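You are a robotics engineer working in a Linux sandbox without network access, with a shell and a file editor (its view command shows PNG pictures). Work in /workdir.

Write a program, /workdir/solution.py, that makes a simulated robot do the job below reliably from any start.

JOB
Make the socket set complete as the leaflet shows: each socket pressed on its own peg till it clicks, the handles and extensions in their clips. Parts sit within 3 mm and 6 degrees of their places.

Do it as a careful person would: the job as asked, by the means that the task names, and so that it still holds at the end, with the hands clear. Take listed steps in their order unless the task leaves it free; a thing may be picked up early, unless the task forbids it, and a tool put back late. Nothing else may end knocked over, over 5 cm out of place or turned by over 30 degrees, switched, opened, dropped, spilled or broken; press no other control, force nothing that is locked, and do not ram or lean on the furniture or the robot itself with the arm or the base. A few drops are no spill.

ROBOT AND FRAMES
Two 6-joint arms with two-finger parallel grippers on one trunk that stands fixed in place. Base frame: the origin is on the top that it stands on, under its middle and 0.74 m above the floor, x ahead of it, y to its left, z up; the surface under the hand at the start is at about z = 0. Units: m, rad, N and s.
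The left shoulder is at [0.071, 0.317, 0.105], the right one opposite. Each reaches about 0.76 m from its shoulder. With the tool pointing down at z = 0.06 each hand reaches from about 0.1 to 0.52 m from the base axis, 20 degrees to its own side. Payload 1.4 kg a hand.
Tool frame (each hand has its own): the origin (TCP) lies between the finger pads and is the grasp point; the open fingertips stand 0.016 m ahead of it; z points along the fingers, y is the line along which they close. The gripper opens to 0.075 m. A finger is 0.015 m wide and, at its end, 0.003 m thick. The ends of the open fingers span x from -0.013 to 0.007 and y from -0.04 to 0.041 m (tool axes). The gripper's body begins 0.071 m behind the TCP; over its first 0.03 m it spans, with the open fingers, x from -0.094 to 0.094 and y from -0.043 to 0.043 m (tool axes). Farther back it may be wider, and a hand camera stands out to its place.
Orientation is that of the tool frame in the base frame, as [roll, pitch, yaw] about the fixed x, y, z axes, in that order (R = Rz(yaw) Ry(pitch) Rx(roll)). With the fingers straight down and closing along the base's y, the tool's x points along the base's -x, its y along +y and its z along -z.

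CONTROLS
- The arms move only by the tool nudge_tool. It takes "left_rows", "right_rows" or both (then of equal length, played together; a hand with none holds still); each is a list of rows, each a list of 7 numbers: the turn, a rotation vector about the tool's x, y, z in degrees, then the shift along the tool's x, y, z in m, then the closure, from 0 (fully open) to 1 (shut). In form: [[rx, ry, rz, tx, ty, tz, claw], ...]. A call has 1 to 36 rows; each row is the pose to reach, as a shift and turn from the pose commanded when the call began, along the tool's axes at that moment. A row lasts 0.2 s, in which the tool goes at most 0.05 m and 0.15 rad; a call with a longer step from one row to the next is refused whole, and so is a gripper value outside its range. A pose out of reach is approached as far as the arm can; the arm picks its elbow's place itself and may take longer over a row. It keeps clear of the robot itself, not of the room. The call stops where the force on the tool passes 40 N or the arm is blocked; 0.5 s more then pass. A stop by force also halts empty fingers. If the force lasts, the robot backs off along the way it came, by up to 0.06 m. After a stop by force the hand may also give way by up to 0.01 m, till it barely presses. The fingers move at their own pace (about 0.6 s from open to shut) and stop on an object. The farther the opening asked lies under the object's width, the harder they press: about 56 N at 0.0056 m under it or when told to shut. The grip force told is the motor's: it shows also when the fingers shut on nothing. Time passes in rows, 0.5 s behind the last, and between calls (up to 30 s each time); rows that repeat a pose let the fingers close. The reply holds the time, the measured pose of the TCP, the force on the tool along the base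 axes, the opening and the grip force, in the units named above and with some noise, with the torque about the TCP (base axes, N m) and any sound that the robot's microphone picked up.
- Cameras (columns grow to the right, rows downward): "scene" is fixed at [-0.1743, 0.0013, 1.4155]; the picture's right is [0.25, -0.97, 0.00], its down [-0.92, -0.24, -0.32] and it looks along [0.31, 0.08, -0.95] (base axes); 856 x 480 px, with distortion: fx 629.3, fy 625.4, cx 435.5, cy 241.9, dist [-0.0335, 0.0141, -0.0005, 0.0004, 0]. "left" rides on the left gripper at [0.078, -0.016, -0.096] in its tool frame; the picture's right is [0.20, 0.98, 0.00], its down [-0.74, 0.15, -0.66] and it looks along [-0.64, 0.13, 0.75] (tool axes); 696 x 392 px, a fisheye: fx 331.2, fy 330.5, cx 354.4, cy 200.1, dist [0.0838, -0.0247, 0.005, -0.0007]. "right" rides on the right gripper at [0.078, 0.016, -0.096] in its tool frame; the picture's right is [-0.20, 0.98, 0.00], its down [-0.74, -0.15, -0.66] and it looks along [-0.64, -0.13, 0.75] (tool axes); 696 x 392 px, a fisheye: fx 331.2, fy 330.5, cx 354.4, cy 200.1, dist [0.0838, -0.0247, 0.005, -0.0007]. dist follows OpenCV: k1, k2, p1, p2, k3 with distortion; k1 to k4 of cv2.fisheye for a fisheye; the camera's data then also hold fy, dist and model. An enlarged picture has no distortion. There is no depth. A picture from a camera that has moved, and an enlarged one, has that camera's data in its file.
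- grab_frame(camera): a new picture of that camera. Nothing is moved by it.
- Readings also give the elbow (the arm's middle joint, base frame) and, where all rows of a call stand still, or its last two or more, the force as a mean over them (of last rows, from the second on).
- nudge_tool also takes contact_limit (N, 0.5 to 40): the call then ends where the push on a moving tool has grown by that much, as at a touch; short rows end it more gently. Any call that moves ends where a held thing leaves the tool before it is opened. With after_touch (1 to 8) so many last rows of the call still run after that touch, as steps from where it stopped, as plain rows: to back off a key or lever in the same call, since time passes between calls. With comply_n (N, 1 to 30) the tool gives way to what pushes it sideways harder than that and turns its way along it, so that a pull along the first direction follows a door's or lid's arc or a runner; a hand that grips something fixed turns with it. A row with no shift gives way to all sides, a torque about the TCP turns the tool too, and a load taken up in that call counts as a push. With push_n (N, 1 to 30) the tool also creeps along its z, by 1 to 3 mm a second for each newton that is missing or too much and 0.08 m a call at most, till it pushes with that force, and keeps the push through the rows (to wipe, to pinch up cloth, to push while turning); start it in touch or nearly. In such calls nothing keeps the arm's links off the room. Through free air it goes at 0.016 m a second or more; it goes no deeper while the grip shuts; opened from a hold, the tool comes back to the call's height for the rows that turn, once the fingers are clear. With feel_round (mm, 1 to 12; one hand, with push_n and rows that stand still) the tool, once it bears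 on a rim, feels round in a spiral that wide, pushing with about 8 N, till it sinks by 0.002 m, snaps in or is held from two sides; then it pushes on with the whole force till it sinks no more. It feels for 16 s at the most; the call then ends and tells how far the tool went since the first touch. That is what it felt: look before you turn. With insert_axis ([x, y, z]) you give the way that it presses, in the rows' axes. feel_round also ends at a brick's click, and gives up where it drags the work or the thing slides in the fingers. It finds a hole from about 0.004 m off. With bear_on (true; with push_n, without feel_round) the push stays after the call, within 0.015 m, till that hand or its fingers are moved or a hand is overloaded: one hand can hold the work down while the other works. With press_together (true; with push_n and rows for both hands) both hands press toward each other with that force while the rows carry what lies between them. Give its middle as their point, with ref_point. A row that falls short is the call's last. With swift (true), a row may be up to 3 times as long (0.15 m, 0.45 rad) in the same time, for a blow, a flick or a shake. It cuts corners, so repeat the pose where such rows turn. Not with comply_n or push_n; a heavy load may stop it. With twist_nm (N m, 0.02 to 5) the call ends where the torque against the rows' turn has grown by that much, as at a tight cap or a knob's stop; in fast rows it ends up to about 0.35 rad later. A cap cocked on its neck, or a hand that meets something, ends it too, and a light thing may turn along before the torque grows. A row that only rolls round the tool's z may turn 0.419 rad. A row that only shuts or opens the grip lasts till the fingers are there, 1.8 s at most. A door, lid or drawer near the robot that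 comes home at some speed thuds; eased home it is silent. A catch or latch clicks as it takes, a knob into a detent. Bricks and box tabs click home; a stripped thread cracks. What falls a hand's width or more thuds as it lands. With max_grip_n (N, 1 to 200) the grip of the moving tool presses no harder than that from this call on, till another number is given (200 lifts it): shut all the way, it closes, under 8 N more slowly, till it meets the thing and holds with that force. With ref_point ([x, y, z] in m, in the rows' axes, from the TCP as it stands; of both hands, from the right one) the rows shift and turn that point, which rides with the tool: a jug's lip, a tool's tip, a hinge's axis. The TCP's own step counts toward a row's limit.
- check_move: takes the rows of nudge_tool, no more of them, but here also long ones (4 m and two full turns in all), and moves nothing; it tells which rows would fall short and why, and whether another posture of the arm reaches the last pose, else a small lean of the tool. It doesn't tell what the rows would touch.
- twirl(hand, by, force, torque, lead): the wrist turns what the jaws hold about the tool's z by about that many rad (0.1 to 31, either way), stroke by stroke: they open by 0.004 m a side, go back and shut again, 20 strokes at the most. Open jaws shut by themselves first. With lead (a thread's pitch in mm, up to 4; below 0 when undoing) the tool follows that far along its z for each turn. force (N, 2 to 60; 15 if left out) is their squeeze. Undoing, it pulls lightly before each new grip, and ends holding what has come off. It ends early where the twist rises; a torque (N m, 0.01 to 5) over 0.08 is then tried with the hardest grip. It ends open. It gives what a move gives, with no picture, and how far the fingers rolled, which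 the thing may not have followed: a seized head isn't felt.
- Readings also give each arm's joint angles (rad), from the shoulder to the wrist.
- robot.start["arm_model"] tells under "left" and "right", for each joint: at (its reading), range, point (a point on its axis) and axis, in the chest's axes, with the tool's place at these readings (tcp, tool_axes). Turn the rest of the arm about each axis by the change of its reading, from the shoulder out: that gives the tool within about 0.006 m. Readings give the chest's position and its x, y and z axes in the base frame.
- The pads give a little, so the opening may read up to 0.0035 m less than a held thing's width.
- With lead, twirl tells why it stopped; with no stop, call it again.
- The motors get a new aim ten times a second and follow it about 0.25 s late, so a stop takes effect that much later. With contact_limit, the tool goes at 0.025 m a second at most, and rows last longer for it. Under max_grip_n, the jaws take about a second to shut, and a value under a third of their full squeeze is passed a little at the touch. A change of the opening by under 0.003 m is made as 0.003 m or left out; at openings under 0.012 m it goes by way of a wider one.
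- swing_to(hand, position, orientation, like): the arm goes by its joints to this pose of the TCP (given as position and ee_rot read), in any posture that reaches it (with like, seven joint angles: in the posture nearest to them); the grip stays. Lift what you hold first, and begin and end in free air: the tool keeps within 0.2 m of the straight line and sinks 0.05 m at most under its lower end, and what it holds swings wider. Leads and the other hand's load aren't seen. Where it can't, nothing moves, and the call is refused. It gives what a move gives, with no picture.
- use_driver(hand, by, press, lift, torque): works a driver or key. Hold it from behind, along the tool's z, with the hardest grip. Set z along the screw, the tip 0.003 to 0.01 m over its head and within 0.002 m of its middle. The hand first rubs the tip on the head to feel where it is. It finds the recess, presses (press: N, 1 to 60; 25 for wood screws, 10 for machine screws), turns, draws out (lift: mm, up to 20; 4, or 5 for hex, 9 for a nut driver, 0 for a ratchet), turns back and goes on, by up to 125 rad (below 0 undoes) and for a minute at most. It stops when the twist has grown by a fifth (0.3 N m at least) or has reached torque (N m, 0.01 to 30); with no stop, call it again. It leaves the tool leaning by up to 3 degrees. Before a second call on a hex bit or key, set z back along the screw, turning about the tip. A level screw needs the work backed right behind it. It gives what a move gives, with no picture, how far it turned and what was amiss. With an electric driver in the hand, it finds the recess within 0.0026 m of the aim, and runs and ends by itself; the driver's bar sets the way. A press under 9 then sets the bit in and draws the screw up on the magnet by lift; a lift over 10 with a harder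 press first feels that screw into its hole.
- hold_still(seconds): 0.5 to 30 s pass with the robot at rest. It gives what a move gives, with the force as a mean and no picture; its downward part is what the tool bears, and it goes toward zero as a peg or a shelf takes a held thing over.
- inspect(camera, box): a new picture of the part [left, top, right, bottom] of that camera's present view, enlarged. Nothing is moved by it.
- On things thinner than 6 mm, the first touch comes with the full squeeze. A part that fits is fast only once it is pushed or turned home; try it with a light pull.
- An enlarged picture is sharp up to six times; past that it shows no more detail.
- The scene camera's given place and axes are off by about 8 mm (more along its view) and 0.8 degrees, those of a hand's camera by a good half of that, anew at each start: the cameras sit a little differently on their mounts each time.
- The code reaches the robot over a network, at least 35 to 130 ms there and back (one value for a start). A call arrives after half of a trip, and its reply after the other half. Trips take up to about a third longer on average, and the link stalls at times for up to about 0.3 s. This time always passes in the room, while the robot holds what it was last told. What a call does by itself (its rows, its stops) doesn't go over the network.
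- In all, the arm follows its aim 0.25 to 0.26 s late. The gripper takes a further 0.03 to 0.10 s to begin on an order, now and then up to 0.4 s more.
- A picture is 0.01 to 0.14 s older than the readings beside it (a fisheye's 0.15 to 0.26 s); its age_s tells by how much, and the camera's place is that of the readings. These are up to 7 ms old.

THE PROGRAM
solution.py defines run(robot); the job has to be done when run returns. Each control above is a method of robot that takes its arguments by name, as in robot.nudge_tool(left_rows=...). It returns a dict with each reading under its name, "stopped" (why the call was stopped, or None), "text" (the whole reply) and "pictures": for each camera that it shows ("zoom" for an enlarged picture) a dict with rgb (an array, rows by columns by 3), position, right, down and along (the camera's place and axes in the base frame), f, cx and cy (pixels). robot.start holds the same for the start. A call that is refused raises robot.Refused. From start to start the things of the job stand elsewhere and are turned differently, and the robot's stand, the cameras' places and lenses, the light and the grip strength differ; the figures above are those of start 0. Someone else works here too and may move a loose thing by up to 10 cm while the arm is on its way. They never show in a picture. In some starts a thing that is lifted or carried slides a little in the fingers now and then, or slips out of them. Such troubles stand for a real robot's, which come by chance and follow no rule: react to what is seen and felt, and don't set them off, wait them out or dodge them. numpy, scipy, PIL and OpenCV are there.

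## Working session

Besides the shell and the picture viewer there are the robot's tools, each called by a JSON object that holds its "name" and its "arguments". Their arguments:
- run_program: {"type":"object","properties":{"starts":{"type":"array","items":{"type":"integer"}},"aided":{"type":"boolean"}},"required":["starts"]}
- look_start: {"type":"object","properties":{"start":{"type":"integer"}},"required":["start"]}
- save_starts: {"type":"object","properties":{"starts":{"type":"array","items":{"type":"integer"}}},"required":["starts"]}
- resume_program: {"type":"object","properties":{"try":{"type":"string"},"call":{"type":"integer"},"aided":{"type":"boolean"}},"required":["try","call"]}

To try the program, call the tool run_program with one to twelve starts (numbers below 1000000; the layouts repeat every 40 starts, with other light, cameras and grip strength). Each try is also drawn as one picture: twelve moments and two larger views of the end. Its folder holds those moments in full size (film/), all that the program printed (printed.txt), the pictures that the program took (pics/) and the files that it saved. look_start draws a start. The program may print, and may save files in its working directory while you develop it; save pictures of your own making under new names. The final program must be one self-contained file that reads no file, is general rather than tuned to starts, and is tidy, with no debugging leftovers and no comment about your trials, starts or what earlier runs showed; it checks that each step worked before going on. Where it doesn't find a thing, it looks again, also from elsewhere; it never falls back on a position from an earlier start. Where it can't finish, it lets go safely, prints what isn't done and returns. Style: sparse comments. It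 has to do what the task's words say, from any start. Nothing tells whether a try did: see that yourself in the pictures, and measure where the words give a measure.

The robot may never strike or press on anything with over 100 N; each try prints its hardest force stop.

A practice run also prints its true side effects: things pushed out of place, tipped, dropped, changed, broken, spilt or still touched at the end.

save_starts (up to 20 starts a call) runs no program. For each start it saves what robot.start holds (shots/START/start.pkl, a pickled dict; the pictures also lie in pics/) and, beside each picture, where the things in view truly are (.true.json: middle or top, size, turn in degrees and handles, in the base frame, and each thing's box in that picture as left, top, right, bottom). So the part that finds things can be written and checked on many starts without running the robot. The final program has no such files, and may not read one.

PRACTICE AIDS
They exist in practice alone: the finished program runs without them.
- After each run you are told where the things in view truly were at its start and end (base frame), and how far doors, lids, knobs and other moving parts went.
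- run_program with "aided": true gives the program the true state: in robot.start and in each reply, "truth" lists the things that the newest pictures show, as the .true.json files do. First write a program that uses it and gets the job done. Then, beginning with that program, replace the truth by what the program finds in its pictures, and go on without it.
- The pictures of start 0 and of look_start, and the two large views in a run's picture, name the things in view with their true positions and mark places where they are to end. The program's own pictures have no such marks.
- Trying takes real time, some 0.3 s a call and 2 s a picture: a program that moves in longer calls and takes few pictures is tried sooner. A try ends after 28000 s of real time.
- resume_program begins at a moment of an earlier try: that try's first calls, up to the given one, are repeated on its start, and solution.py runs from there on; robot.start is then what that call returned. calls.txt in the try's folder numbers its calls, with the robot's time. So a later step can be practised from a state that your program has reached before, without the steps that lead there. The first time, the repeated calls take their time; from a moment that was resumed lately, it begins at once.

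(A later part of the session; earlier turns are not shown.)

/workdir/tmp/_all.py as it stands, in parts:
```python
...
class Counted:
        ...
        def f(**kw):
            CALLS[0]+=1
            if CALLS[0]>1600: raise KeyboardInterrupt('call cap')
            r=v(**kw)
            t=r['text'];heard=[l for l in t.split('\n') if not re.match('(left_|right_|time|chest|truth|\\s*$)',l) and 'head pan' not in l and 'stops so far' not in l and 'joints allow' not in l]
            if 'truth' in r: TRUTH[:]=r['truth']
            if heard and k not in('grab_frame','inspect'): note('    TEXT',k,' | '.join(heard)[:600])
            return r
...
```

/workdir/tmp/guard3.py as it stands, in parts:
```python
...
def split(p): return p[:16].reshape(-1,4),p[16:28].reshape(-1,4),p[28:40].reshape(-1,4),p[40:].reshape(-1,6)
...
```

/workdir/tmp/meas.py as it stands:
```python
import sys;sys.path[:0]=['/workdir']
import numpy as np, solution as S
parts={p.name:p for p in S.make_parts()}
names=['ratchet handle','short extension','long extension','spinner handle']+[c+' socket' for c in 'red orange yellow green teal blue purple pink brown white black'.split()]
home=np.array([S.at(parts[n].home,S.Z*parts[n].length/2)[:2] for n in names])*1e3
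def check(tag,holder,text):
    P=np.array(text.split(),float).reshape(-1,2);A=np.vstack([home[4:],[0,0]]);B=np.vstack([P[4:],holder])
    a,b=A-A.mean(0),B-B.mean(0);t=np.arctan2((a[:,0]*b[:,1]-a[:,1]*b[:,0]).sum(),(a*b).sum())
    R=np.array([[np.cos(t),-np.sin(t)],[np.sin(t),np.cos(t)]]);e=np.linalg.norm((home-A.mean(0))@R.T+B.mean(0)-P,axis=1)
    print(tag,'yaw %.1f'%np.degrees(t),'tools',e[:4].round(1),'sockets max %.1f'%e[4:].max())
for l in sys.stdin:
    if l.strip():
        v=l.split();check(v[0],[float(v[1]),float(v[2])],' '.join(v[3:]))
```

{"name": "run_program", "arguments": {"starts": [661,701,710,712,713,717]}}

```text
start 661: the program ran to its end; ended at 1192 s after 655 calls; force stops 0; side effects: none; picture: runs/071_start661/film.png
truly, at the start (base frame, m): socket holder middle [0.296, -0.114, 0.018], turned -91.0 degrees; ratchet handle middle [0.455, 0.35, 0.017], turned 14.0 degrees; short extension middle [0.42, -0.467, 0.01], turned -106.0 degrees; long extension middle [0.405, -0.56, 0.009], turned 5.0 degrees; spinner handle middle [0.491, 0.2, 0.013], turned -103.0 degrees; red-banded socket middle [0.173, 0.127, 0.021], turned -114.0 degrees; orange-banded socket middle [0.103, -0.471, 0.021], turned -44.0 degrees; yellow-banded socket middle [0.285, 0.186, 0.021], turned 70.0 degrees; green-banded socket middle [0.287, -0.436, 0.021], turned 73.0 degrees; teal-banded socket middle [0.352, 0.263, 0.019], turned -116.0 degrees; blue-banded socket middle [0.238, -0.352, 0.019], turned -79.0 degrees; purple-banded socket middle [0.236, 0.25, 0.019], turned 10.0 degrees; pink-banded socket middle [0.442, -0.315, 0.019], turned -179.0 degrees; brown-banded socket middle [0.206, 0.19, 0.019], turned -25.0 degrees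; white-banded socket middle [0.138, -0.289, 0.019], turned -53.0 degrees; black-banded socket middle [0.285, 0.293, 0.019], turned 125.0 degrees
truly, at the end (base frame, m): socket holder middle [0.296, -0.114, 0.018], turned -91.0 degrees; ratchet handle middle [0.259, -0.058, 0.036], turned -91.0 degrees; short extension middle [0.256, -0.236, 0.031], turned -91.0 degrees; long extension middle [0.214, -0.024, 0.031], turned -91.0 degrees; spinner handle middle [0.211, -0.2, 0.031], turned -91.0 degrees; red-banded socket middle [0.378, 0.034, 0.033], turned -100.0 degrees; orange-banded socket middle [0.377, -0.02, 0.033], turned 113.0 degrees; yellow-banded socket middle [0.375, -0.07, 0.033], turned 24.0 degrees; green-banded socket middle [0.374, -0.117, 0.033], turned 167.0 degrees; teal-banded socket middle [0.373, -0.16, 0.031], turned 161.0 degrees; blue-banded socket middle [0.372, -0.2, 0.031], turned 26.0 degrees; purple-banded socket middle [0.372, -0.237, 0.031], turned 163.0 degrees; pink-banded socket middle [0.371, -0.271, 0.031], turned 115.0 degrees; brown-banded socket middle [0.314, 0.037, 0.031], turned -40.0 degrees; white-banded socket middle [0.313, -0.006, 0.031], turned -49.0 degrees; black-banded socket middle [0.312, -0.05, 0.031], turned 70.0 degrees
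Setback: the long extension slipped out of the right hand.
The set is complete.

start 701: the program ran to its end; ended at 1112 s after 622 calls; force stops 0; side effects: none; picture: runs/071_start701/film.png
truly, at the start (base frame, m): socket holder middle [0.296, -0.114, 0.018], turned -91.0 degrees; ratchet handle middle [0.455, 0.35, 0.017], turned 14.0 degrees; short extension middle [0.42, -0.467, 0.01], turned -106.0 degrees; long extension middle [0.405, -0.56, 0.009], turned 5.0 degrees; spinner handle middle [0.491, 0.2, 0.013], turned -103.0 degrees; red-banded socket middle [0.173, 0.127, 0.021], turned -114.0 degrees; orange-banded socket middle [0.103, -0.471, 0.021], turned -44.0 degrees; yellow-banded socket middle [0.285, 0.186, 0.021], turned 70.0 degrees; green-banded socket middle [0.287, -0.436, 0.021], turned 73.0 degrees; teal-banded socket middle [0.352, 0.263, 0.019], turned -116.0 degrees; blue-banded socket middle [0.238, -0.352, 0.019], turned -79.0 degrees; purple-banded socket middle [0.236, 0.25, 0.019], turned 10.0 degrees; pink-banded socket middle [0.442, -0.315, 0.019], turned -179.0 degrees; brown-banded socket middle [0.206, 0.19, 0.019], turned -25.0 degrees; white-banded socket middle [0.138, -0.289, 0.019], turned -53.0 degrees; black-banded socket middle [0.285, 0.293, 0.019], turned 125.0 degrees
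truly, at the end (base frame, m): socket holder middle [0.296, -0.114, 0.018], turned -91.0 degrees; ratchet handle middle [0.259, -0.058, 0.036], turned -92.0 degrees; short extension middle [0.255, -0.237, 0.031], turned -92.0 degrees; long extension middle [0.215, -0.023, 0.031], turned -92.0 degrees; spinner handle middle [0.21, -0.199, 0.031], turned -92.0 degrees; red-banded socket middle [0.378, 0.034, 0.033], turned -100.0 degrees; orange-banded socket middle [0.377, -0.019, 0.033], turned 111.0 degrees; yellow-banded socket middle [0.375, -0.07, 0.033], turned 24.0 degrees; green-banded socket middle [0.374, -0.117, 0.033], turned 167.0 degrees; teal-banded socket middle [0.373, -0.16, 0.031], turned 161.0 degrees; blue-banded socket middle [0.372, -0.2, 0.031], turned 26.0 degrees; purple-banded socket middle [0.371, -0.237, 0.031], turned 162.0 degrees; pink-banded socket middle [0.371, -0.271, 0.031], turned 119.0 degrees; brown-banded socket middle [0.314, 0.037, 0.031], turned -39.0 degrees; white-banded socket middle [0.313, -0.006, 0.031], turned -40.0 degrees; black-banded socket middle [0.312, -0.05, 0.031], turned 69.0 degrees
The set is complete.

start 710: the program ran to its end; ended at 1107 s after 623 calls; force stops 0; side effects: none; picture: runs/071_start710/film.png
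truly, at the start (base frame, m): socket holder middle [0.341, 0.19, 0.018], turned -93.0 degrees; ratchet handle middle [0.381, 0.657, 0.017], turned -8.0 degrees; short extension middle [0.404, -0.172, 0.01], turned -61.0 degrees; long extension middle [0.2, -0.266, 0.009], turned -7.0 degrees; spinner handle middle [0.416, 0.501, 0.013], turned -83.0 degrees; red-banded socket middle [0.218, 0.423, 0.021], turned -90.0 degrees; orange-banded socket middle [0.158, -0.128, 0.021], turned 6.0 degrees; yellow-banded socket middle [0.282, 0.489, 0.021], turned 73.0 degrees; green-banded socket middle [0.406, -0.038, 0.021], turned 85.0 degrees; teal-banded socket middle [0.351, 0.559, 0.019], turned -134.0 degrees; blue-banded socket middle [0.081, 0.046, 0.019], turned -53.0 degrees; purple-banded socket middle [0.216, 0.57, 0.019], turned -5.0 degrees; pink-banded socket middle [0.357, -0.067, 0.019], turned 145.0 degrees; brown-banded socket middle [0.207, 0.488, 0.019], turned -37.0 degrees; white-banded socket middle [0.339, -0.117, 0.019], turned -49.0 degrees; black-banded socket middle [0.157, 0.435, 0.019], turned 78.0 degrees
truly, at the end (base frame, m): socket holder middle [0.341, 0.19, 0.018], turned -93.0 degrees; ratchet handle middle [0.305, 0.249, 0.036], turned -93.0 degrees; short extension middle [0.296, 0.07, 0.031], turned -93.0 degrees; long extension middle [0.261, 0.284, 0.031], turned -93.0 degrees; spinner handle middle [0.252, 0.107, 0.031], turned -93.0 degrees; red-banded socket middle [0.426, 0.337, 0.033], turned -90.0 degrees; orange-banded socket middle [0.424, 0.283, 0.033], turned 132.0 degrees; yellow-banded socket middle [0.421, 0.232, 0.033], turned -19.0 degrees; green-banded socket middle [0.419, 0.186, 0.033], turned 64.0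 degrees; teal-banded socket middle [0.416, 0.142, 0.031], turned 115.0 degrees; blue-banded socket middle [0.415, 0.102, 0.031], turned -13.0 degrees; purple-banded socket middle [0.412, 0.066, 0.031], turned -125.0 degrees; pink-banded socket middle [0.411, 0.031, 0.031], turned 174.0 degrees; brown-banded socket middle [0.363, 0.341, 0.031], turned -77.0 degrees; white-banded socket middle [0.36, 0.298, 0.031], turned 11.0 degrees; black-banded socket middle [0.358, 0.255, 0.031], turned -4.0 degrees
Setback: the orange socket is no longer where it was.
The set is complete.

start 712: the program ran to its end; ended at 1182 s after 621 calls; force stops 0; side effects: none; picture: runs/071_start712/film.png
truly, at the start (base frame, m): socket holder middle [0.335, 0.181, 0.018], turned -94.0 degrees; ratchet handle middle [0.404, 0.661, 0.017], turned -24.0 degrees; short extension middle [0.371, -0.175, 0.01], turned -82.0 degrees; long extension middle [0.242, -0.264, 0.009], turned -4.0 degrees; spinner handle middle [0.427, 0.495, 0.013], turned -94.0 degrees; red-banded socket middle [0.178, 0.426, 0.021], turned -115.0 degrees; orange-banded socket middle [0.094, -0.096, 0.021], turned 23.0 degrees; yellow-banded socket middle [0.29, 0.493, 0.021], turned 69.0 degrees; green-banded socket middle [0.296, -0.126, 0.021], turned 74.0 degrees; teal-banded socket middle [0.366, 0.55, 0.019], turned -121.0 degrees; blue-banded socket middle [0.285, -0.066, 0.019], turned -91.0 degrees; purple-banded socket middle [0.195, 0.593, 0.019], turned -7.0 degrees; pink-banded socket middle [0.346, -0.065, 0.019], turned 167.0 degrees; brown-banded socket middle [0.25, 0.549, 0.019], turned -81.0 degrees; white-banded socket middle [0.201, -0.121, 0.019], turned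 -49.0 degrees; black-banded socket middle [0.148, 0.519, 0.019], turned 107.0 degrees
truly, at the end (base frame, m): socket holder middle [0.335, 0.181, 0.018], turned -94.0 degrees; ratchet handle middle [0.3, 0.24, 0.036], turned -94.0 degrees; short extension middle [0.288, 0.061, 0.031], turned -94.0 degrees; long extension middle [0.257, 0.275, 0.031], turned -95.0 degrees; spinner handle middle [0.245, 0.1, 0.031], turned -94.0 degrees; red-banded socket middle [0.422, 0.326, 0.033], turned 173.0 degrees; orange-banded socket middle [0.419, 0.272, 0.033], turned 62.0 degrees; yellow-banded socket middle [0.415, 0.222, 0.033], turned -33.0 degrees; green-banded socket middle [0.412, 0.175, 0.033], turned 76.0 degrees; teal-banded socket middle [0.409, 0.132, 0.031], turned 127.0 degrees; blue-banded socket middle [0.407, 0.092, 0.031], turned -92.0 degrees; purple-banded socket middle [0.404, 0.055, 0.031], turned -139.0 degrees; pink-banded socket middle [0.402, 0.021, 0.031], turned 144.0 degrees; brown-banded socket middle [0.359, 0.331, 0.031], turned -123.0 degrees; white-banded socket middle [0.356, 0.288, 0.031], turned 18.0 degrees; black-banded socket middle [0.353, 0.245, 0.031], turned 27.0 degrees
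Setback: a pose is out of reach for the left arm.
The set is complete.

start 713: the program ran to its end; ended at 1344 s after 697 calls; force stops 0; side effects: none; picture: runs/071_start713/film.png
truly, at the start (base frame, m): socket holder middle [0.267, 0.081, 0.018], turned -85.0 degrees; ratchet handle middle [0.305, 0.546, 0.017], turned 2.0 degrees; short extension middle [0.426, -0.207, 0.01], turned -97.0 degrees; long extension middle [0.312, -0.335, 0.009], turned 0.0 degrees; spinner handle middle [0.483, 0.327, 0.013], turned -108.0 degrees; red-banded socket middle [0.154, 0.337, 0.021], turned -78.0 degrees; orange-banded socket middle [0.115, -0.16, 0.021], turned 26.0 degrees; yellow-banded socket middle [0.221, 0.313, 0.021], turned 80.0 degrees; green-banded socket middle [0.281, -0.234, 0.021], turned 95.0 degrees; teal-banded socket middle [0.453, 0.485, 0.019], turned -106.0 degrees; blue-banded socket middle [0.178, -0.164, 0.019], turned -95.0 degrees; purple-banded socket middle [0.24, 0.48, 0.019], turned -5.0 degrees; pink-banded socket middle [0.371, -0.164, 0.019], turned 126.0 degrees; brown-banded socket middle [0.309, 0.415, 0.019], turned -20.0 degrees; white-banded socket middle [0.181, -0.256, 0.019], turned -55.0 degrees; black-banded socket middle [0.196, 0.447, 0.019], turned 127.0 degrees
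truly, at the end (base frame, m): socket holder middle [0.267, 0.081, 0.018], turned -85.0 degrees; ratchet handle middle [0.224, 0.134, 0.036], turned -85.0 degrees; short extension middle [0.241, -0.045, 0.031], turned -85.0 degrees; long extension middle [0.176, 0.162, 0.031], turned -85.0 degrees; spinner handle middle [0.191, -0.013, 0.031], turned -85.0 degrees; red-banded socket middle [0.331, 0.238, 0.033], turned 124.0 degrees; orange-banded socket middle [0.336, 0.184, 0.033], turned 47.0 degrees; yellow-banded socket middle [0.34, 0.134, 0.033], turned 2.0 degrees; green-banded socket middle [0.345, 0.087, 0.033], turned 86.0 degrees; teal-banded socket middle [0.349, 0.044, 0.031], turned 174.0 degrees; blue-banded socket middle [0.352, 0.004, 0.031], turned -44.0 degrees; purple-banded socket middle [0.356, -0.032, 0.031], turned -123.0 degrees; pink-banded socket middle [0.359, -0.066, 0.031], turned 180.0 degrees; brown-banded socket middle [0.267, 0.233, 0.031], turned -68.0 degrees; white-banded socket middle [0.271, 0.19, 0.031], turned -63.0 degrees; black-banded socket middle [0.275, 0.147, 0.031], turned 45.0 degrees
Setback: the deep red socket slipped out of the left hand.
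Setback: the long extension slipped out of the right hand.
The set is complete.

start 717: the program ran to its end; ended at 1027 s after 545 calls; force stops 0; side effects: none; picture: runs/071_start717/film.png
truly, at the start (base frame, m): socket holder middle [0.265, 0.179, 0.018], turned -84.0 degrees; ratchet handle middle [0.382, 0.617, 0.017], turned -2.0 degrees; short extension middle [0.493, -0.14, 0.01], turned -93.0 degrees; long extension middle [0.393, -0.247, 0.009], turned -16.0 degrees; spinner handle middle [0.411, 0.484, 0.013], turned -94.0 degrees; red-banded socket middle [0.186, 0.422, 0.021], turned -81.0 degrees; orange-banded socket middle [0.139, -0.189, 0.021], turned 14.0 degrees; yellow-banded socket middle [0.285, 0.488, 0.021], turned 65.0 degrees; green-banded socket middle [0.286, -0.132, 0.021], turned 82.0 degrees; teal-banded socket middle [0.349, 0.556, 0.019], turned -125.0 degrees; blue-banded socket middle [0.208, -0.06, 0.019], turned -113.0 degrees; purple-banded socket middle [0.083, 0.476, 0.019], turned -30.0 degrees; pink-banded socket middle [0.356, -0.048, 0.019], turned 144.0 degrees; brown-banded socket middle [0.205, 0.482, 0.019], turned -22.0 degrees; white-banded socket middle [0.117, -0.118, 0.019], turned -79.0 degrees; black-banded socket middle [0.196, 0.564, 0.019], turned 101.0 degrees
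truly, at the end (base frame, m): socket holder middle [0.265, 0.179, 0.018], turned -84.0 degrees; ratchet handle middle [0.22, 0.231, 0.036], turned -84.0 degrees; short extension middle [0.24, 0.052, 0.031], turned -84.0 degrees; long extension middle [0.172, 0.259, 0.031], turned -84.0 degrees; spinner handle middle [0.19, 0.084, 0.031], turned -83.0 degrees; red-banded socket middle [0.326, 0.338, 0.033], turned -98.0 degrees; orange-banded socket middle [0.332, 0.284, 0.033], turned 60.0 degrees; yellow-banded socket middle [0.337, 0.234, 0.033], turned 7.0 degrees; green-banded socket middle [0.342, 0.187, 0.033], turned 86.0 degrees; teal-banded socket middle [0.347, 0.144, 0.031], turned 148.0 degrees; blue-banded socket middle [0.351, 0.105, 0.031], turned -100.0 degrees; purple-banded socket middle [0.355, 0.068, 0.031], turned -147.0 degrees; pink-banded socket middle [0.359, 0.034, 0.031], turned 137.0 degrees; brown-banded socket middle [0.262, 0.332, 0.031], turned -49.0 degrees; white-banded socket middle [0.267, 0.289, 0.031], turned 35.0 degrees; black-banded socket middle [0.272, 0.246, 0.031], turned 24.0 degrees
The set is complete.
```

```bash
cd /workdir && cmp solution.py bak/final3.py && echo "solution.py == final3" && ls runs | tail -8 && cat > tmp/last.py <<'P'
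import cv2,glob,sys,numpy as np
rows=[]
for d in sorted(glob.glob(f'runs/{sys.argv[1]}_*')):
    fs=sorted(glob.glob(d+'/pics/*.png'),key=lambda f:int(f.split('/')[-1].split('_')[0]))
    fs=[f for f in fs if 'zoom' not in f and 'scene' not in f][-3:]
    ims=[np.uint8(255*(cv2.imread(f)/255)**.75)[:300,60:660].copy() for f in fs]
    cv2.putText(ims[0],d.split('start')[1],(4,290),0,.7,(255,255,255),2)
    rows.append(np.hstack(ims))
cv2.imwrite('tmp/a.png',np.vstack(rows))
P
python tmp/last.py 071; python tmp/meas.py <<'E'
661 296 -114 259 -58 256 -236 214 -24 211 -200 378 34 377 -20 375 -70 374 -117 373 -160 372 -200 372 -237 371 -271 314 37 313 -6 312 -50
701 296 -114 259 -58 255 -237 215 -23 210 -199 378 34 377 -19 375 -70 374 -117 373 -160 372 -200 371 -237 371 -271 314 37 313 -6 312 -50
710 341 190 305 249 296 70 261 284 252 107 426 337 424 283 421 232 419 186 416 142 415 102 412 66 411 31 363 341 360 298 358 255
712 335 181 300 240 288 61 257 275 245 100 422 326 419 272 415 222 412 175 409 132 407 92 404 55 402 21 359 331 356 288 353 245
713 267 81 224 134 241 -45 176 162 191 -13 331 238 336 184 340 134 345 87 349 44 352 4 356 -32 359 -66 267 233 271 190 275 147
717 265 179 220 231 240 52 172 259 190 84 326 338 332 284 337 234 342 187 347 144 351 105 355 68 359 34 262 332 267 289 272 246
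E
```

```text
solution.py == final3
068_start666
070_start661
071_start661
071_start701
071_start710
071_start712
071_start713
071_start717
661 yaw -91.4 tools [0.7 1.6 0.6 0.8] sockets max 0.7
701 yaw -91.4 tools [0.6 0.3 1.2 1. ] sockets max 0.8
710 yaw -93.0 tools [1.8 1.7 1.5 0.5] sockets max 1.0
712 yaw -93.9 tools [1.5 1.3 0.6 1.1] sockets max 0.6
713 yaw -84.8 tools [1.7 1.3 1.4 1.5] sockets max 0.6
717 yaw -83.8 tools [1.1 0.3 0.9 1. ] sockets max 0.5
```

View /workdir/tmp/a.png

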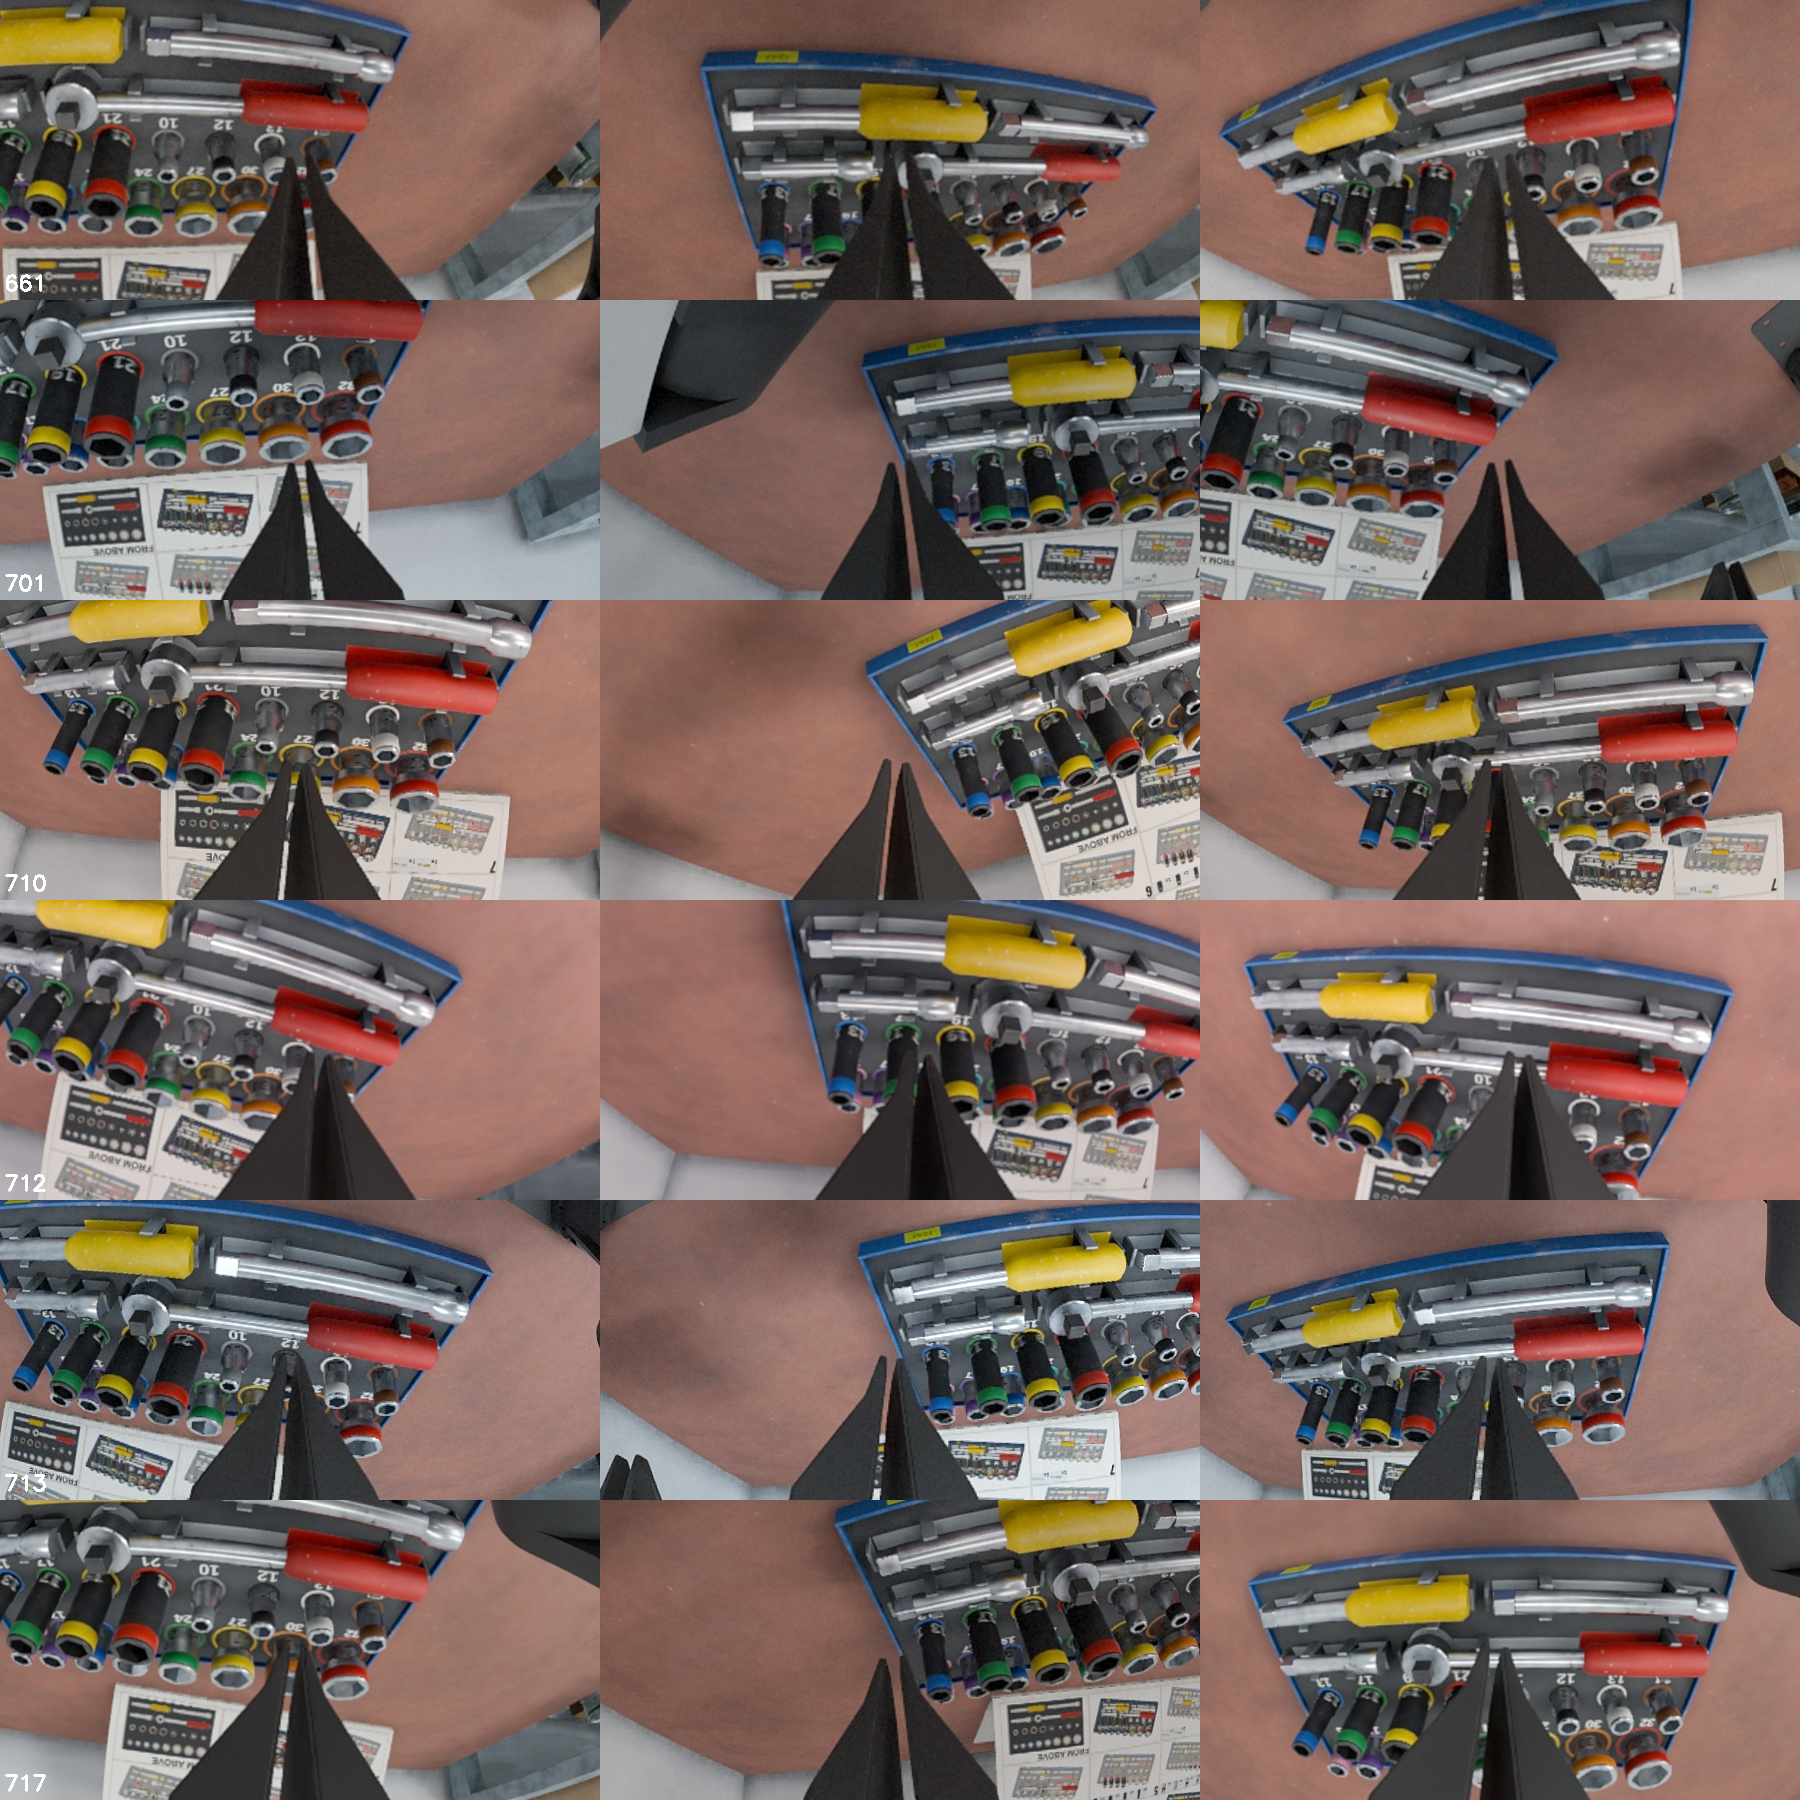

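{"name": "run_program", "arguments": {"starts": [719,723,728,730,735,754]}}

```text
start 719: the program ran to its end; ended at 1176 s after 626 calls; force stops 0; side effects: none; picture: runs/072_start719/film.png
truly, at the start (base frame, m): socket holder middle [0.277, 0.181, 0.018], turned -86.0 degrees; ratchet handle middle [0.254, 0.625, 0.017], turned -5.0 degrees; short extension middle [0.415, -0.131, 0.01], turned -107.0 degrees; long extension middle [0.431, -0.262, 0.009], turned -13.0 degrees; spinner handle middle [0.495, 0.502, 0.013], turned -72.0 degrees; red-banded socket middle [0.137, 0.42, 0.021], turned -71.0 degrees; orange-banded socket middle [0.143, -0.087, 0.021], turned 12.0 degrees; yellow-banded socket middle [0.204, 0.433, 0.021], turned 84.0 degrees; green-banded socket middle [0.284, -0.114, 0.021], turned 89.0 degrees; teal-banded socket middle [0.398, 0.524, 0.019], turned -123.0 degrees; blue-banded socket middle [0.115, -0.025, 0.019], turned -115.0 degrees; purple-banded socket middle [0.132, 0.556, 0.019], turned -11.0 degrees; pink-banded socket middle [0.335, -0.057, 0.019], turned -171.0 degrees; brown-banded socket middle [0.189, 0.498, 0.019], turned -53.0 degrees; white-banded socket middle [0.173, -0.143, 0.019], turned -33.0 degrees; black-banded socket middle [0.313, 0.537, 0.019], turned 109.0 degrees
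truly, at the end (base frame, m): socket holder middle [0.277, 0.181, 0.018], turned -86.0 degrees; ratchet handle middle [0.235, 0.235, 0.036], turned -86.0 degrees; short extension middle [0.247, 0.056, 0.031], turned -86.0 degrees; long extension middle [0.187, 0.265, 0.031], turned -86.0 degrees; spinner handle middle [0.199, 0.089, 0.031], turned -87.0 degrees; red-banded socket middle [0.345, 0.336, 0.033], turned -101.0 degrees; orange-banded socket middle [0.349, 0.283, 0.033], turned 45.0 degrees; yellow-banded socket middle [0.352, 0.232, 0.033], turned -14.0 degrees; green-banded socket middle [0.355, 0.185, 0.033], turned 92.0 degrees; teal-banded socket middle [0.358, 0.142, 0.031], turned 148.0 degrees; blue-banded socket middle [0.36, 0.102, 0.031], turned -93.0 degrees; purple-banded socket middle [0.362, 0.066, 0.031], turned -139.0 degrees; pink-banded socket middle [0.365, 0.031, 0.031], turned 172.0 degrees; brown-banded socket middle [0.281, 0.334, 0.031], turned -101.0 degrees; white-banded socket middle [0.284, 0.29, 0.031], turned 59.0 degrees; black-banded socket middle [0.287, 0.247, 0.031], turned 51.0 degrees
Setback: the red socket is no longer where it was.
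Setback: the long extension slipped out of the left hand.
The set is complete.

start 723: the program ran to its end; ended at 1029 s after 556 calls; force stops 0; side effects: none; picture: runs/072_start723/film.png
truly, at the start (base frame, m): socket holder middle [0.34, -0.211, 0.018], turned -91.0 degrees; ratchet handle middle [0.439, 0.227, 0.017], turned -1.0 degrees; short extension middle [0.346, -0.567, 0.01], turned -82.0 degrees; long extension middle [0.388, -0.689, 0.009], turned 26.0 degrees; spinner handle middle [0.439, 0.084, 0.013], turned -101.0 degrees; red-banded socket middle [0.132, -0.004, 0.021], turned -58.0 degrees; orange-banded socket middle [0.085, -0.547, 0.021], turned 10.0 degrees; yellow-banded socket middle [0.276, 0.093, 0.021], turned 60.0 degrees; green-banded socket middle [0.291, -0.512, 0.021], turned 81.0 degrees; teal-banded socket middle [0.355, 0.14, 0.019], turned -133.0 degrees; blue-banded socket middle [0.129, -0.439, 0.019], turned -90.0 degrees; purple-banded socket middle [0.1, 0.157, 0.019], turned -25.0 degrees; pink-banded socket middle [0.441, -0.46, 0.019], turned 144.0 degrees; brown-banded socket middle [0.139, 0.092, 0.019], turned -58.0 degrees; white-banded socket middle [0.24, -0.437, 0.019], turned -69.0 degrees; black-banded socket middle [0.242, 0.18, 0.019], turned 78.0 degrees
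truly, at the end (base frame, m): socket holder middle [0.34, -0.211, 0.018], turned -91.0 degrees; ratchet handle middle [0.302, -0.153, 0.036], turned -91.0 degrees; short extension middle [0.299, -0.332, 0.031], turned -92.0 degrees; long extension middle [0.258, -0.119, 0.031], turned -91.0 degrees; spinner handle middle [0.254, -0.295, 0.031], turned -91.0 degrees; red-banded socket middle [0.421, -0.061, 0.033], turned -109.0 degrees; orange-banded socket middle [0.42, -0.115, 0.033], turned 149.0 degrees; yellow-banded socket middle [0.419, -0.166, 0.033], turned 60.0 degrees; green-banded socket middle [0.418, -0.213, 0.033], turned -178.0 degrees; teal-banded socket middle [0.417, -0.256, 0.031], turned -134.0 degrees; blue-banded socket middle [0.416, -0.296, 0.031], turned -60.0 degrees; purple-banded socket middle [0.415, -0.333, 0.031], turned -54.0 degrees; pink-banded socket middle [0.414, -0.367, 0.031], turned 94.0 degrees; brown-banded socket middle [0.357, -0.059, 0.031], turned -97.0 degrees; white-banded socket middle [0.356, -0.102, 0.031], turned -10.0 degrees; black-banded socket middle [0.355, -0.145, 0.031], turned 38.0 degrees
The set is complete.

start 728: the program ran to its end; ended at 1376 s after 712 calls; force stops 0; side effects: none; picture: runs/072_start728/film.png
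truly, at the start (base frame, m): socket holder middle [0.338, -0.202, 0.018], turned -92.0 degrees; ratchet handle middle [0.296, 0.26, 0.017], turned 4.0 degrees; short extension middle [0.469, -0.527, 0.01], turned -61.0 degrees; long extension middle [0.294, -0.664, 0.009], turned 9.0 degrees; spinner handle middle [0.437, 0.105, 0.013], turned -108.0 degrees; red-banded socket middle [0.104, -0.052, 0.021], turned -89.0 degrees; orange-banded socket middle [0.099, -0.578, 0.021], turned -2.0 degrees; yellow-banded socket middle [0.278, 0.085, 0.021], turned 77.0 degrees; green-banded socket middle [0.285, -0.519, 0.021], turned 71.0 degrees; teal-banded socket middle [0.352, 0.192, 0.019], turned -132.0 degrees; blue-banded socket middle [0.171, -0.398, 0.019], turned -112.0 degrees; purple-banded socket middle [0.097, 0.091, 0.019], turned 20.0 degrees; pink-banded socket middle [0.444, -0.45, 0.019], turned 153.0 degrees; brown-banded socket middle [0.262, 0.142, 0.019], turned -41.0 degrees; white-banded socket middle [0.14, -0.5, 0.019], turned -45.0 degrees; black-banded socket middle [0.209, 0.135, 0.019], turned 72.0 degrees
truly, at the end (base frame, m): socket holder middle [0.338, -0.202, 0.018], turned -92.0 degrees; ratchet handle middle [0.301, -0.145, 0.036], turned -92.0 degrees; short extension middle [0.297, -0.324, 0.031], turned -91.0 degrees; long extension middle [0.256, -0.111, 0.031], turned -92.0 degrees; spinner handle middle [0.252, -0.286, 0.031], turned -92.0 degrees; red-banded socket middle [0.42, -0.054, 0.033], turned -142.0 degrees; orange-banded socket middle [0.418, -0.108, 0.033], turned 148.0 degrees; yellow-banded socket middle [0.417, -0.158, 0.033], turned 75.0 degrees; green-banded socket middle [0.416, -0.205, 0.033],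 turned 169.0 degrees; teal-banded socket middle [0.415, -0.248, 0.031], turned -155.0 degrees; blue-banded socket middle [0.413, -0.288, 0.031], turned -93.0 degrees; purple-banded socket middle [0.412, -0.325, 0.031], turned -142.0 degrees; pink-banded socket middle [0.411, -0.359, 0.031], turned 100.0 degrees; brown-banded socket middle [0.356, -0.051, 0.031], turned -52.0 degrees; white-banded socket middle [0.355, -0.094, 0.031], turned 64.0 degrees; black-banded socket middle [0.354, -0.138, 0.031], turned 20.0 degrees
Setback: the deep red socket slipped out of the right hand.
Setback: the right arm stopped: short of its aim.
Setback: the right arm stopped: short of its aim.
Setback: the deep red socket slipped out of the right hand.
Setback: the long extension slipped out of the right hand.
The set is complete.

start 730: the program ran to its end; ended at 1244 s after 646 calls; force stops 0; side effects: none; picture: runs/072_start730/film.png
truly, at the start (base frame, m): socket holder middle [0.345, -0.118, 0.018], turned -94.0 degrees; ratchet handle middle [0.271, 0.369, 0.017], turned 4.0 degrees; short extension middle [0.481, -0.387, 0.01], turned -59.0 degrees; long extension middle [0.316, -0.581, 0.009], turned -13.0 degrees; spinner handle middle [0.419, 0.203, 0.013], turned -78.0 degrees; red-banded socket middle [0.126, 0.002, 0.021], turned -100.0 degrees; orange-banded socket middle [0.15, -0.39, 0.021], turned -39.0 degrees; yellow-banded socket middle [0.149, 0.126, 0.021], turned 43.0 degrees; green-banded socket middle [0.289, -0.422, 0.021], turned 58.0 degrees; teal-banded socket middle [0.332, 0.248, 0.019], turned -161.0 degrees; blue-banded socket middle [0.217, -0.362, 0.019], turned -97.0 degrees; purple-banded socket middle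 [0.225, 0.302, 0.019], turned 23.0 degrees; pink-banded socket middle [0.41, -0.377, 0.019], turned 167.0 degrees; brown-banded socket middle [0.343, 0.2, 0.019], turned -14.0 degrees; white-banded socket middle [0.228, -0.419, 0.019], turned -55.0 degrees; black-banded socket middle [0.309, 0.299, 0.019], turned 118.0 degrees
truly, at the end (base frame, m): socket holder middle [0.345, -0.118, 0.018], turned -94.0 degrees; ratchet handle middle [0.31, -0.059, 0.036], turned -94.0 degrees; short extension middle [0.3, -0.237, 0.031], turned -94.0 degrees; long extension middle [0.267, -0.023, 0.031], turned -94.0 degrees; spinner handle middle [0.256, -0.198, 0.031], turned -94.0 degrees; red-banded socket middle [0.433, 0.028, 0.033], turned -61.0 degrees; orange-banded socket middle [0.429, -0.026, 0.033], turned -61.0 degrees; yellow-banded socket middle [0.426, -0.077, 0.033], turned 15.0 degrees; green-banded socket middle [0.423, -0.123, 0.033], turned 117.0 degrees; teal-banded socket middle [0.42, -0.166, 0.031], turned 107.0 degrees; blue-banded socket middle [0.418, -0.206, 0.031], turned 22.0 degrees; purple-banded socket middle [0.415, -0.243, 0.031], turned -79.0 degrees; pink-banded socket middle [0.413, -0.277, 0.031], turned 116.0 degrees; brown-banded socket middle [0.369, 0.033, 0.031], turned -35.0 degrees; white-banded socket middle [0.366, -0.01, 0.031], turned 15.0 degrees; black-banded socket middle [0.363, -0.053, 0.031], turned 77.0 degrees
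Setback: the orange socket is no longer where it was.
Setback: the short extension slipped out of the right hand.
The set is complete.

start 735: the program ran to its end; ended at 1513 s after 761 calls; force stops 0; side effects: none; picture: runs/072_start735/film.png
truly, at the start (base frame, m): socket holder middle [0.276, -0.224, 0.018], turned -85.0 degrees; ratchet handle middle [0.245, 0.243, 0.017], turned -13.0 degrees; short extension middle [0.355, -0.583, 0.01], turned -83.0 degrees; long extension middle [0.323, -0.666, 0.009], turned -1.0 degrees; spinner handle middle [0.513, 0.058, 0.013], turned -115.0 degrees; red-banded socket middle [0.152, 0.02, 0.021], turned -71.0 degrees; orange-banded socket middle [0.096, -0.535, 0.021], turned 28.0 degrees; yellow-banded socket middle [0.279, 0.099, 0.021], turned 68.0 degrees; green-banded socket middle [0.3, -0.523, 0.021], turned 75.0 degrees; teal-banded socket middle [0.342, 0.152, 0.019], turned -137.0 degrees; blue-banded socket middle [0.168, -0.483, 0.019], turned -103.0 degrees; purple-banded socket middle [0.156, 0.088, 0.019], turned 19.0 degrees; pink-banded socket middle [0.368, -0.457, 0.019], turned -177.0 degrees; brown-banded socket middle [0.08, -0.038, 0.019], turned -12.0 degrees; white-banded socket middle [0.161, -0.533, 0.019], turned -72.0 degrees; black-banded socket middle [0.281, 0.161, 0.019], turned 118.0 degrees
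truly, at the end (base frame, m): socket holder middle [0.276, -0.224, 0.018], turned -85.0 degrees; ratchet handle middle [0.233, -0.171, 0.036], turned -85.0 degrees; short extension middle [0.25, -0.35, 0.031], turned -85.0 degrees; long extension middle [0.184, -0.143, 0.031], turned -85.0 degrees; spinner handle middle [0.201, -0.318, 0.031], turned -85.0 degrees; red-banded socket middle [0.341, -0.067, 0.033], turned 97.0 degrees; orange-banded socket middle [0.345, -0.121, 0.033], turned 178.0 degrees; yellow-banded socket middle [0.35, -0.171, 0.033], turned 66.0 degrees; green-banded socket middle [0.354, -0.218, 0.033], turned 171.0 degrees; teal-banded socket middle [0.358, -0.261, 0.031], turned -138.0 degrees; blue-banded socket middle [0.361, -0.301, 0.031], turned -105.0 degrees; purple-banded socket middle [0.365, -0.337, 0.031], turned -125.0 degrees; pink-banded socket middle [0.368, -0.371, 0.031], turned 130.0 degrees; brown-banded socket middle [0.277, -0.071, 0.031], turned -44.0 degrees; white-banded socket middle [0.281, -0.115, 0.031], turned 34.0 degrees; black-banded socket middle [0.284, -0.158, 0.031], turned 86.0 degrees
Setback: the red socket slipped out of the right hand.
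The set is complete.

start 754: the program ran to its end; ended at 1309 s after 705 calls; force stops 0; side effects: none; picture: runs/072_start754/film.png
truly, at the start (base frame, m): socket holder middle [0.334, 0.094, 0.018], turned -88.0 degrees; ratchet handle middle [0.247, 0.527, 0.017], turned -5.0 degrees; short extension middle [0.459, -0.265, 0.01], turned -99.0 degrees; long extension middle [0.283, -0.389, 0.009], turned -27.0 degrees; spinner handle middle [0.466, 0.419, 0.013], turned -84.0 degrees; red-banded socket middle [0.152, 0.29, 0.021], turned -88.0 degrees; orange-banded socket middle [0.16, -0.304, 0.021], turned -18.0 degrees; yellow-banded socket middle [0.275, 0.387, 0.021], turned 65.0 degrees; green-banded socket middle [0.272, -0.232, 0.021], turned 74.0 degrees; teal-banded socket middle [0.4, 0.385, 0.019], turned -152.0 degrees; blue-banded socket middle [0.153, -0.158, 0.019], turned -78.0 degrees; purple-banded socket middle [0.13, 0.378, 0.019], turned 13.0 degrees; pink-banded socket middle [0.341, -0.173, 0.019], turned 136.0 degrees; brown-banded socket middle [0.202, 0.436, 0.019], turned -56.0 degrees; white-banded socket middle [0.29, -0.164, 0.019], turned -60.0 degrees; black-banded socket middle [0.341, 0.467, 0.019], turned 90.0 degrees
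truly, at the end (base frame, m): socket holder middle [0.334, 0.094, 0.018], turned -88.0 degrees; ratchet handle middle [0.294, 0.149, 0.036], turned -88.0 degrees; short extension middle [0.301, -0.031, 0.031], turned -88.0 degrees; long extension middle [0.247, 0.18, 0.031], turned -88.0 degrees; spinner handle middle [0.254, 0.004, 0.031], turned -88.0 degrees; red-banded socket middle [0.406, 0.248, 0.033], turned -123.0 degrees; orange-banded socket middle [0.408, 0.194, 0.033], turned 38.0 degrees; yellow-banded socket middle [0.41, 0.144, 0.033], turned -15.0 degrees; green-banded socket middle [0.412, 0.097, 0.033], turned 136.0 degrees; teal-banded socket middle [0.414, 0.053, 0.031], turned 138.0 degrees; blue-banded socket middle [0.415, 0.013, 0.031], turned -28.0 degrees; purple-banded socket middle [0.417, -0.024, 0.031], turned -126.0 degrees; pink-banded socket middle [0.418, -0.057, 0.031], turned -173.0 degrees; brown-banded socket middle [0.342, 0.247, 0.031], turned -114.0 degrees; white-banded socket middle [0.345, 0.203, 0.032], turned -5.0 degrees; black-banded socket middle [0.346, 0.16, 0.031], turned 124.0 degrees
Setback: the black socket slipped out of the left hand.
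Setback: the deep red socket slipped out of the left hand.
The set is complete.
```

```bash
cd /workdir && cmp solution.py bak/final3.py && echo same && python tmp/last.py 072 && ls -la tmp/a.png && cat tmp/last.py
```

```text
same
-rw-r--r-- 1 agent agent 4661876 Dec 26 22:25 tmp/a.png
import cv2,glob,sys,numpy as np
rows=[]
for d in sorted(glob.glob(f'runs/{sys.argv[1]}_*')):
    fs=sorted(glob.glob(d+'/pics/*.png'),key=lambda f:int(f.split('/')[-1].split('_')[0]))
    fs=[f for f in fs if 'zoom' not in f and 'scene' not in f][-3:]
    ims=[np.uint8(255*(cv2.imread(f)/255)**.75)[:300,60:660].copy() for f in fs]
    cv2.putText(ims[0],d.split('start')[1],(4,290),0,.7,(255,255,255),2)
    rows.append(np.hstack(ims))
cv2.imwrite('tmp/a.png',np.vstack(rows))
```

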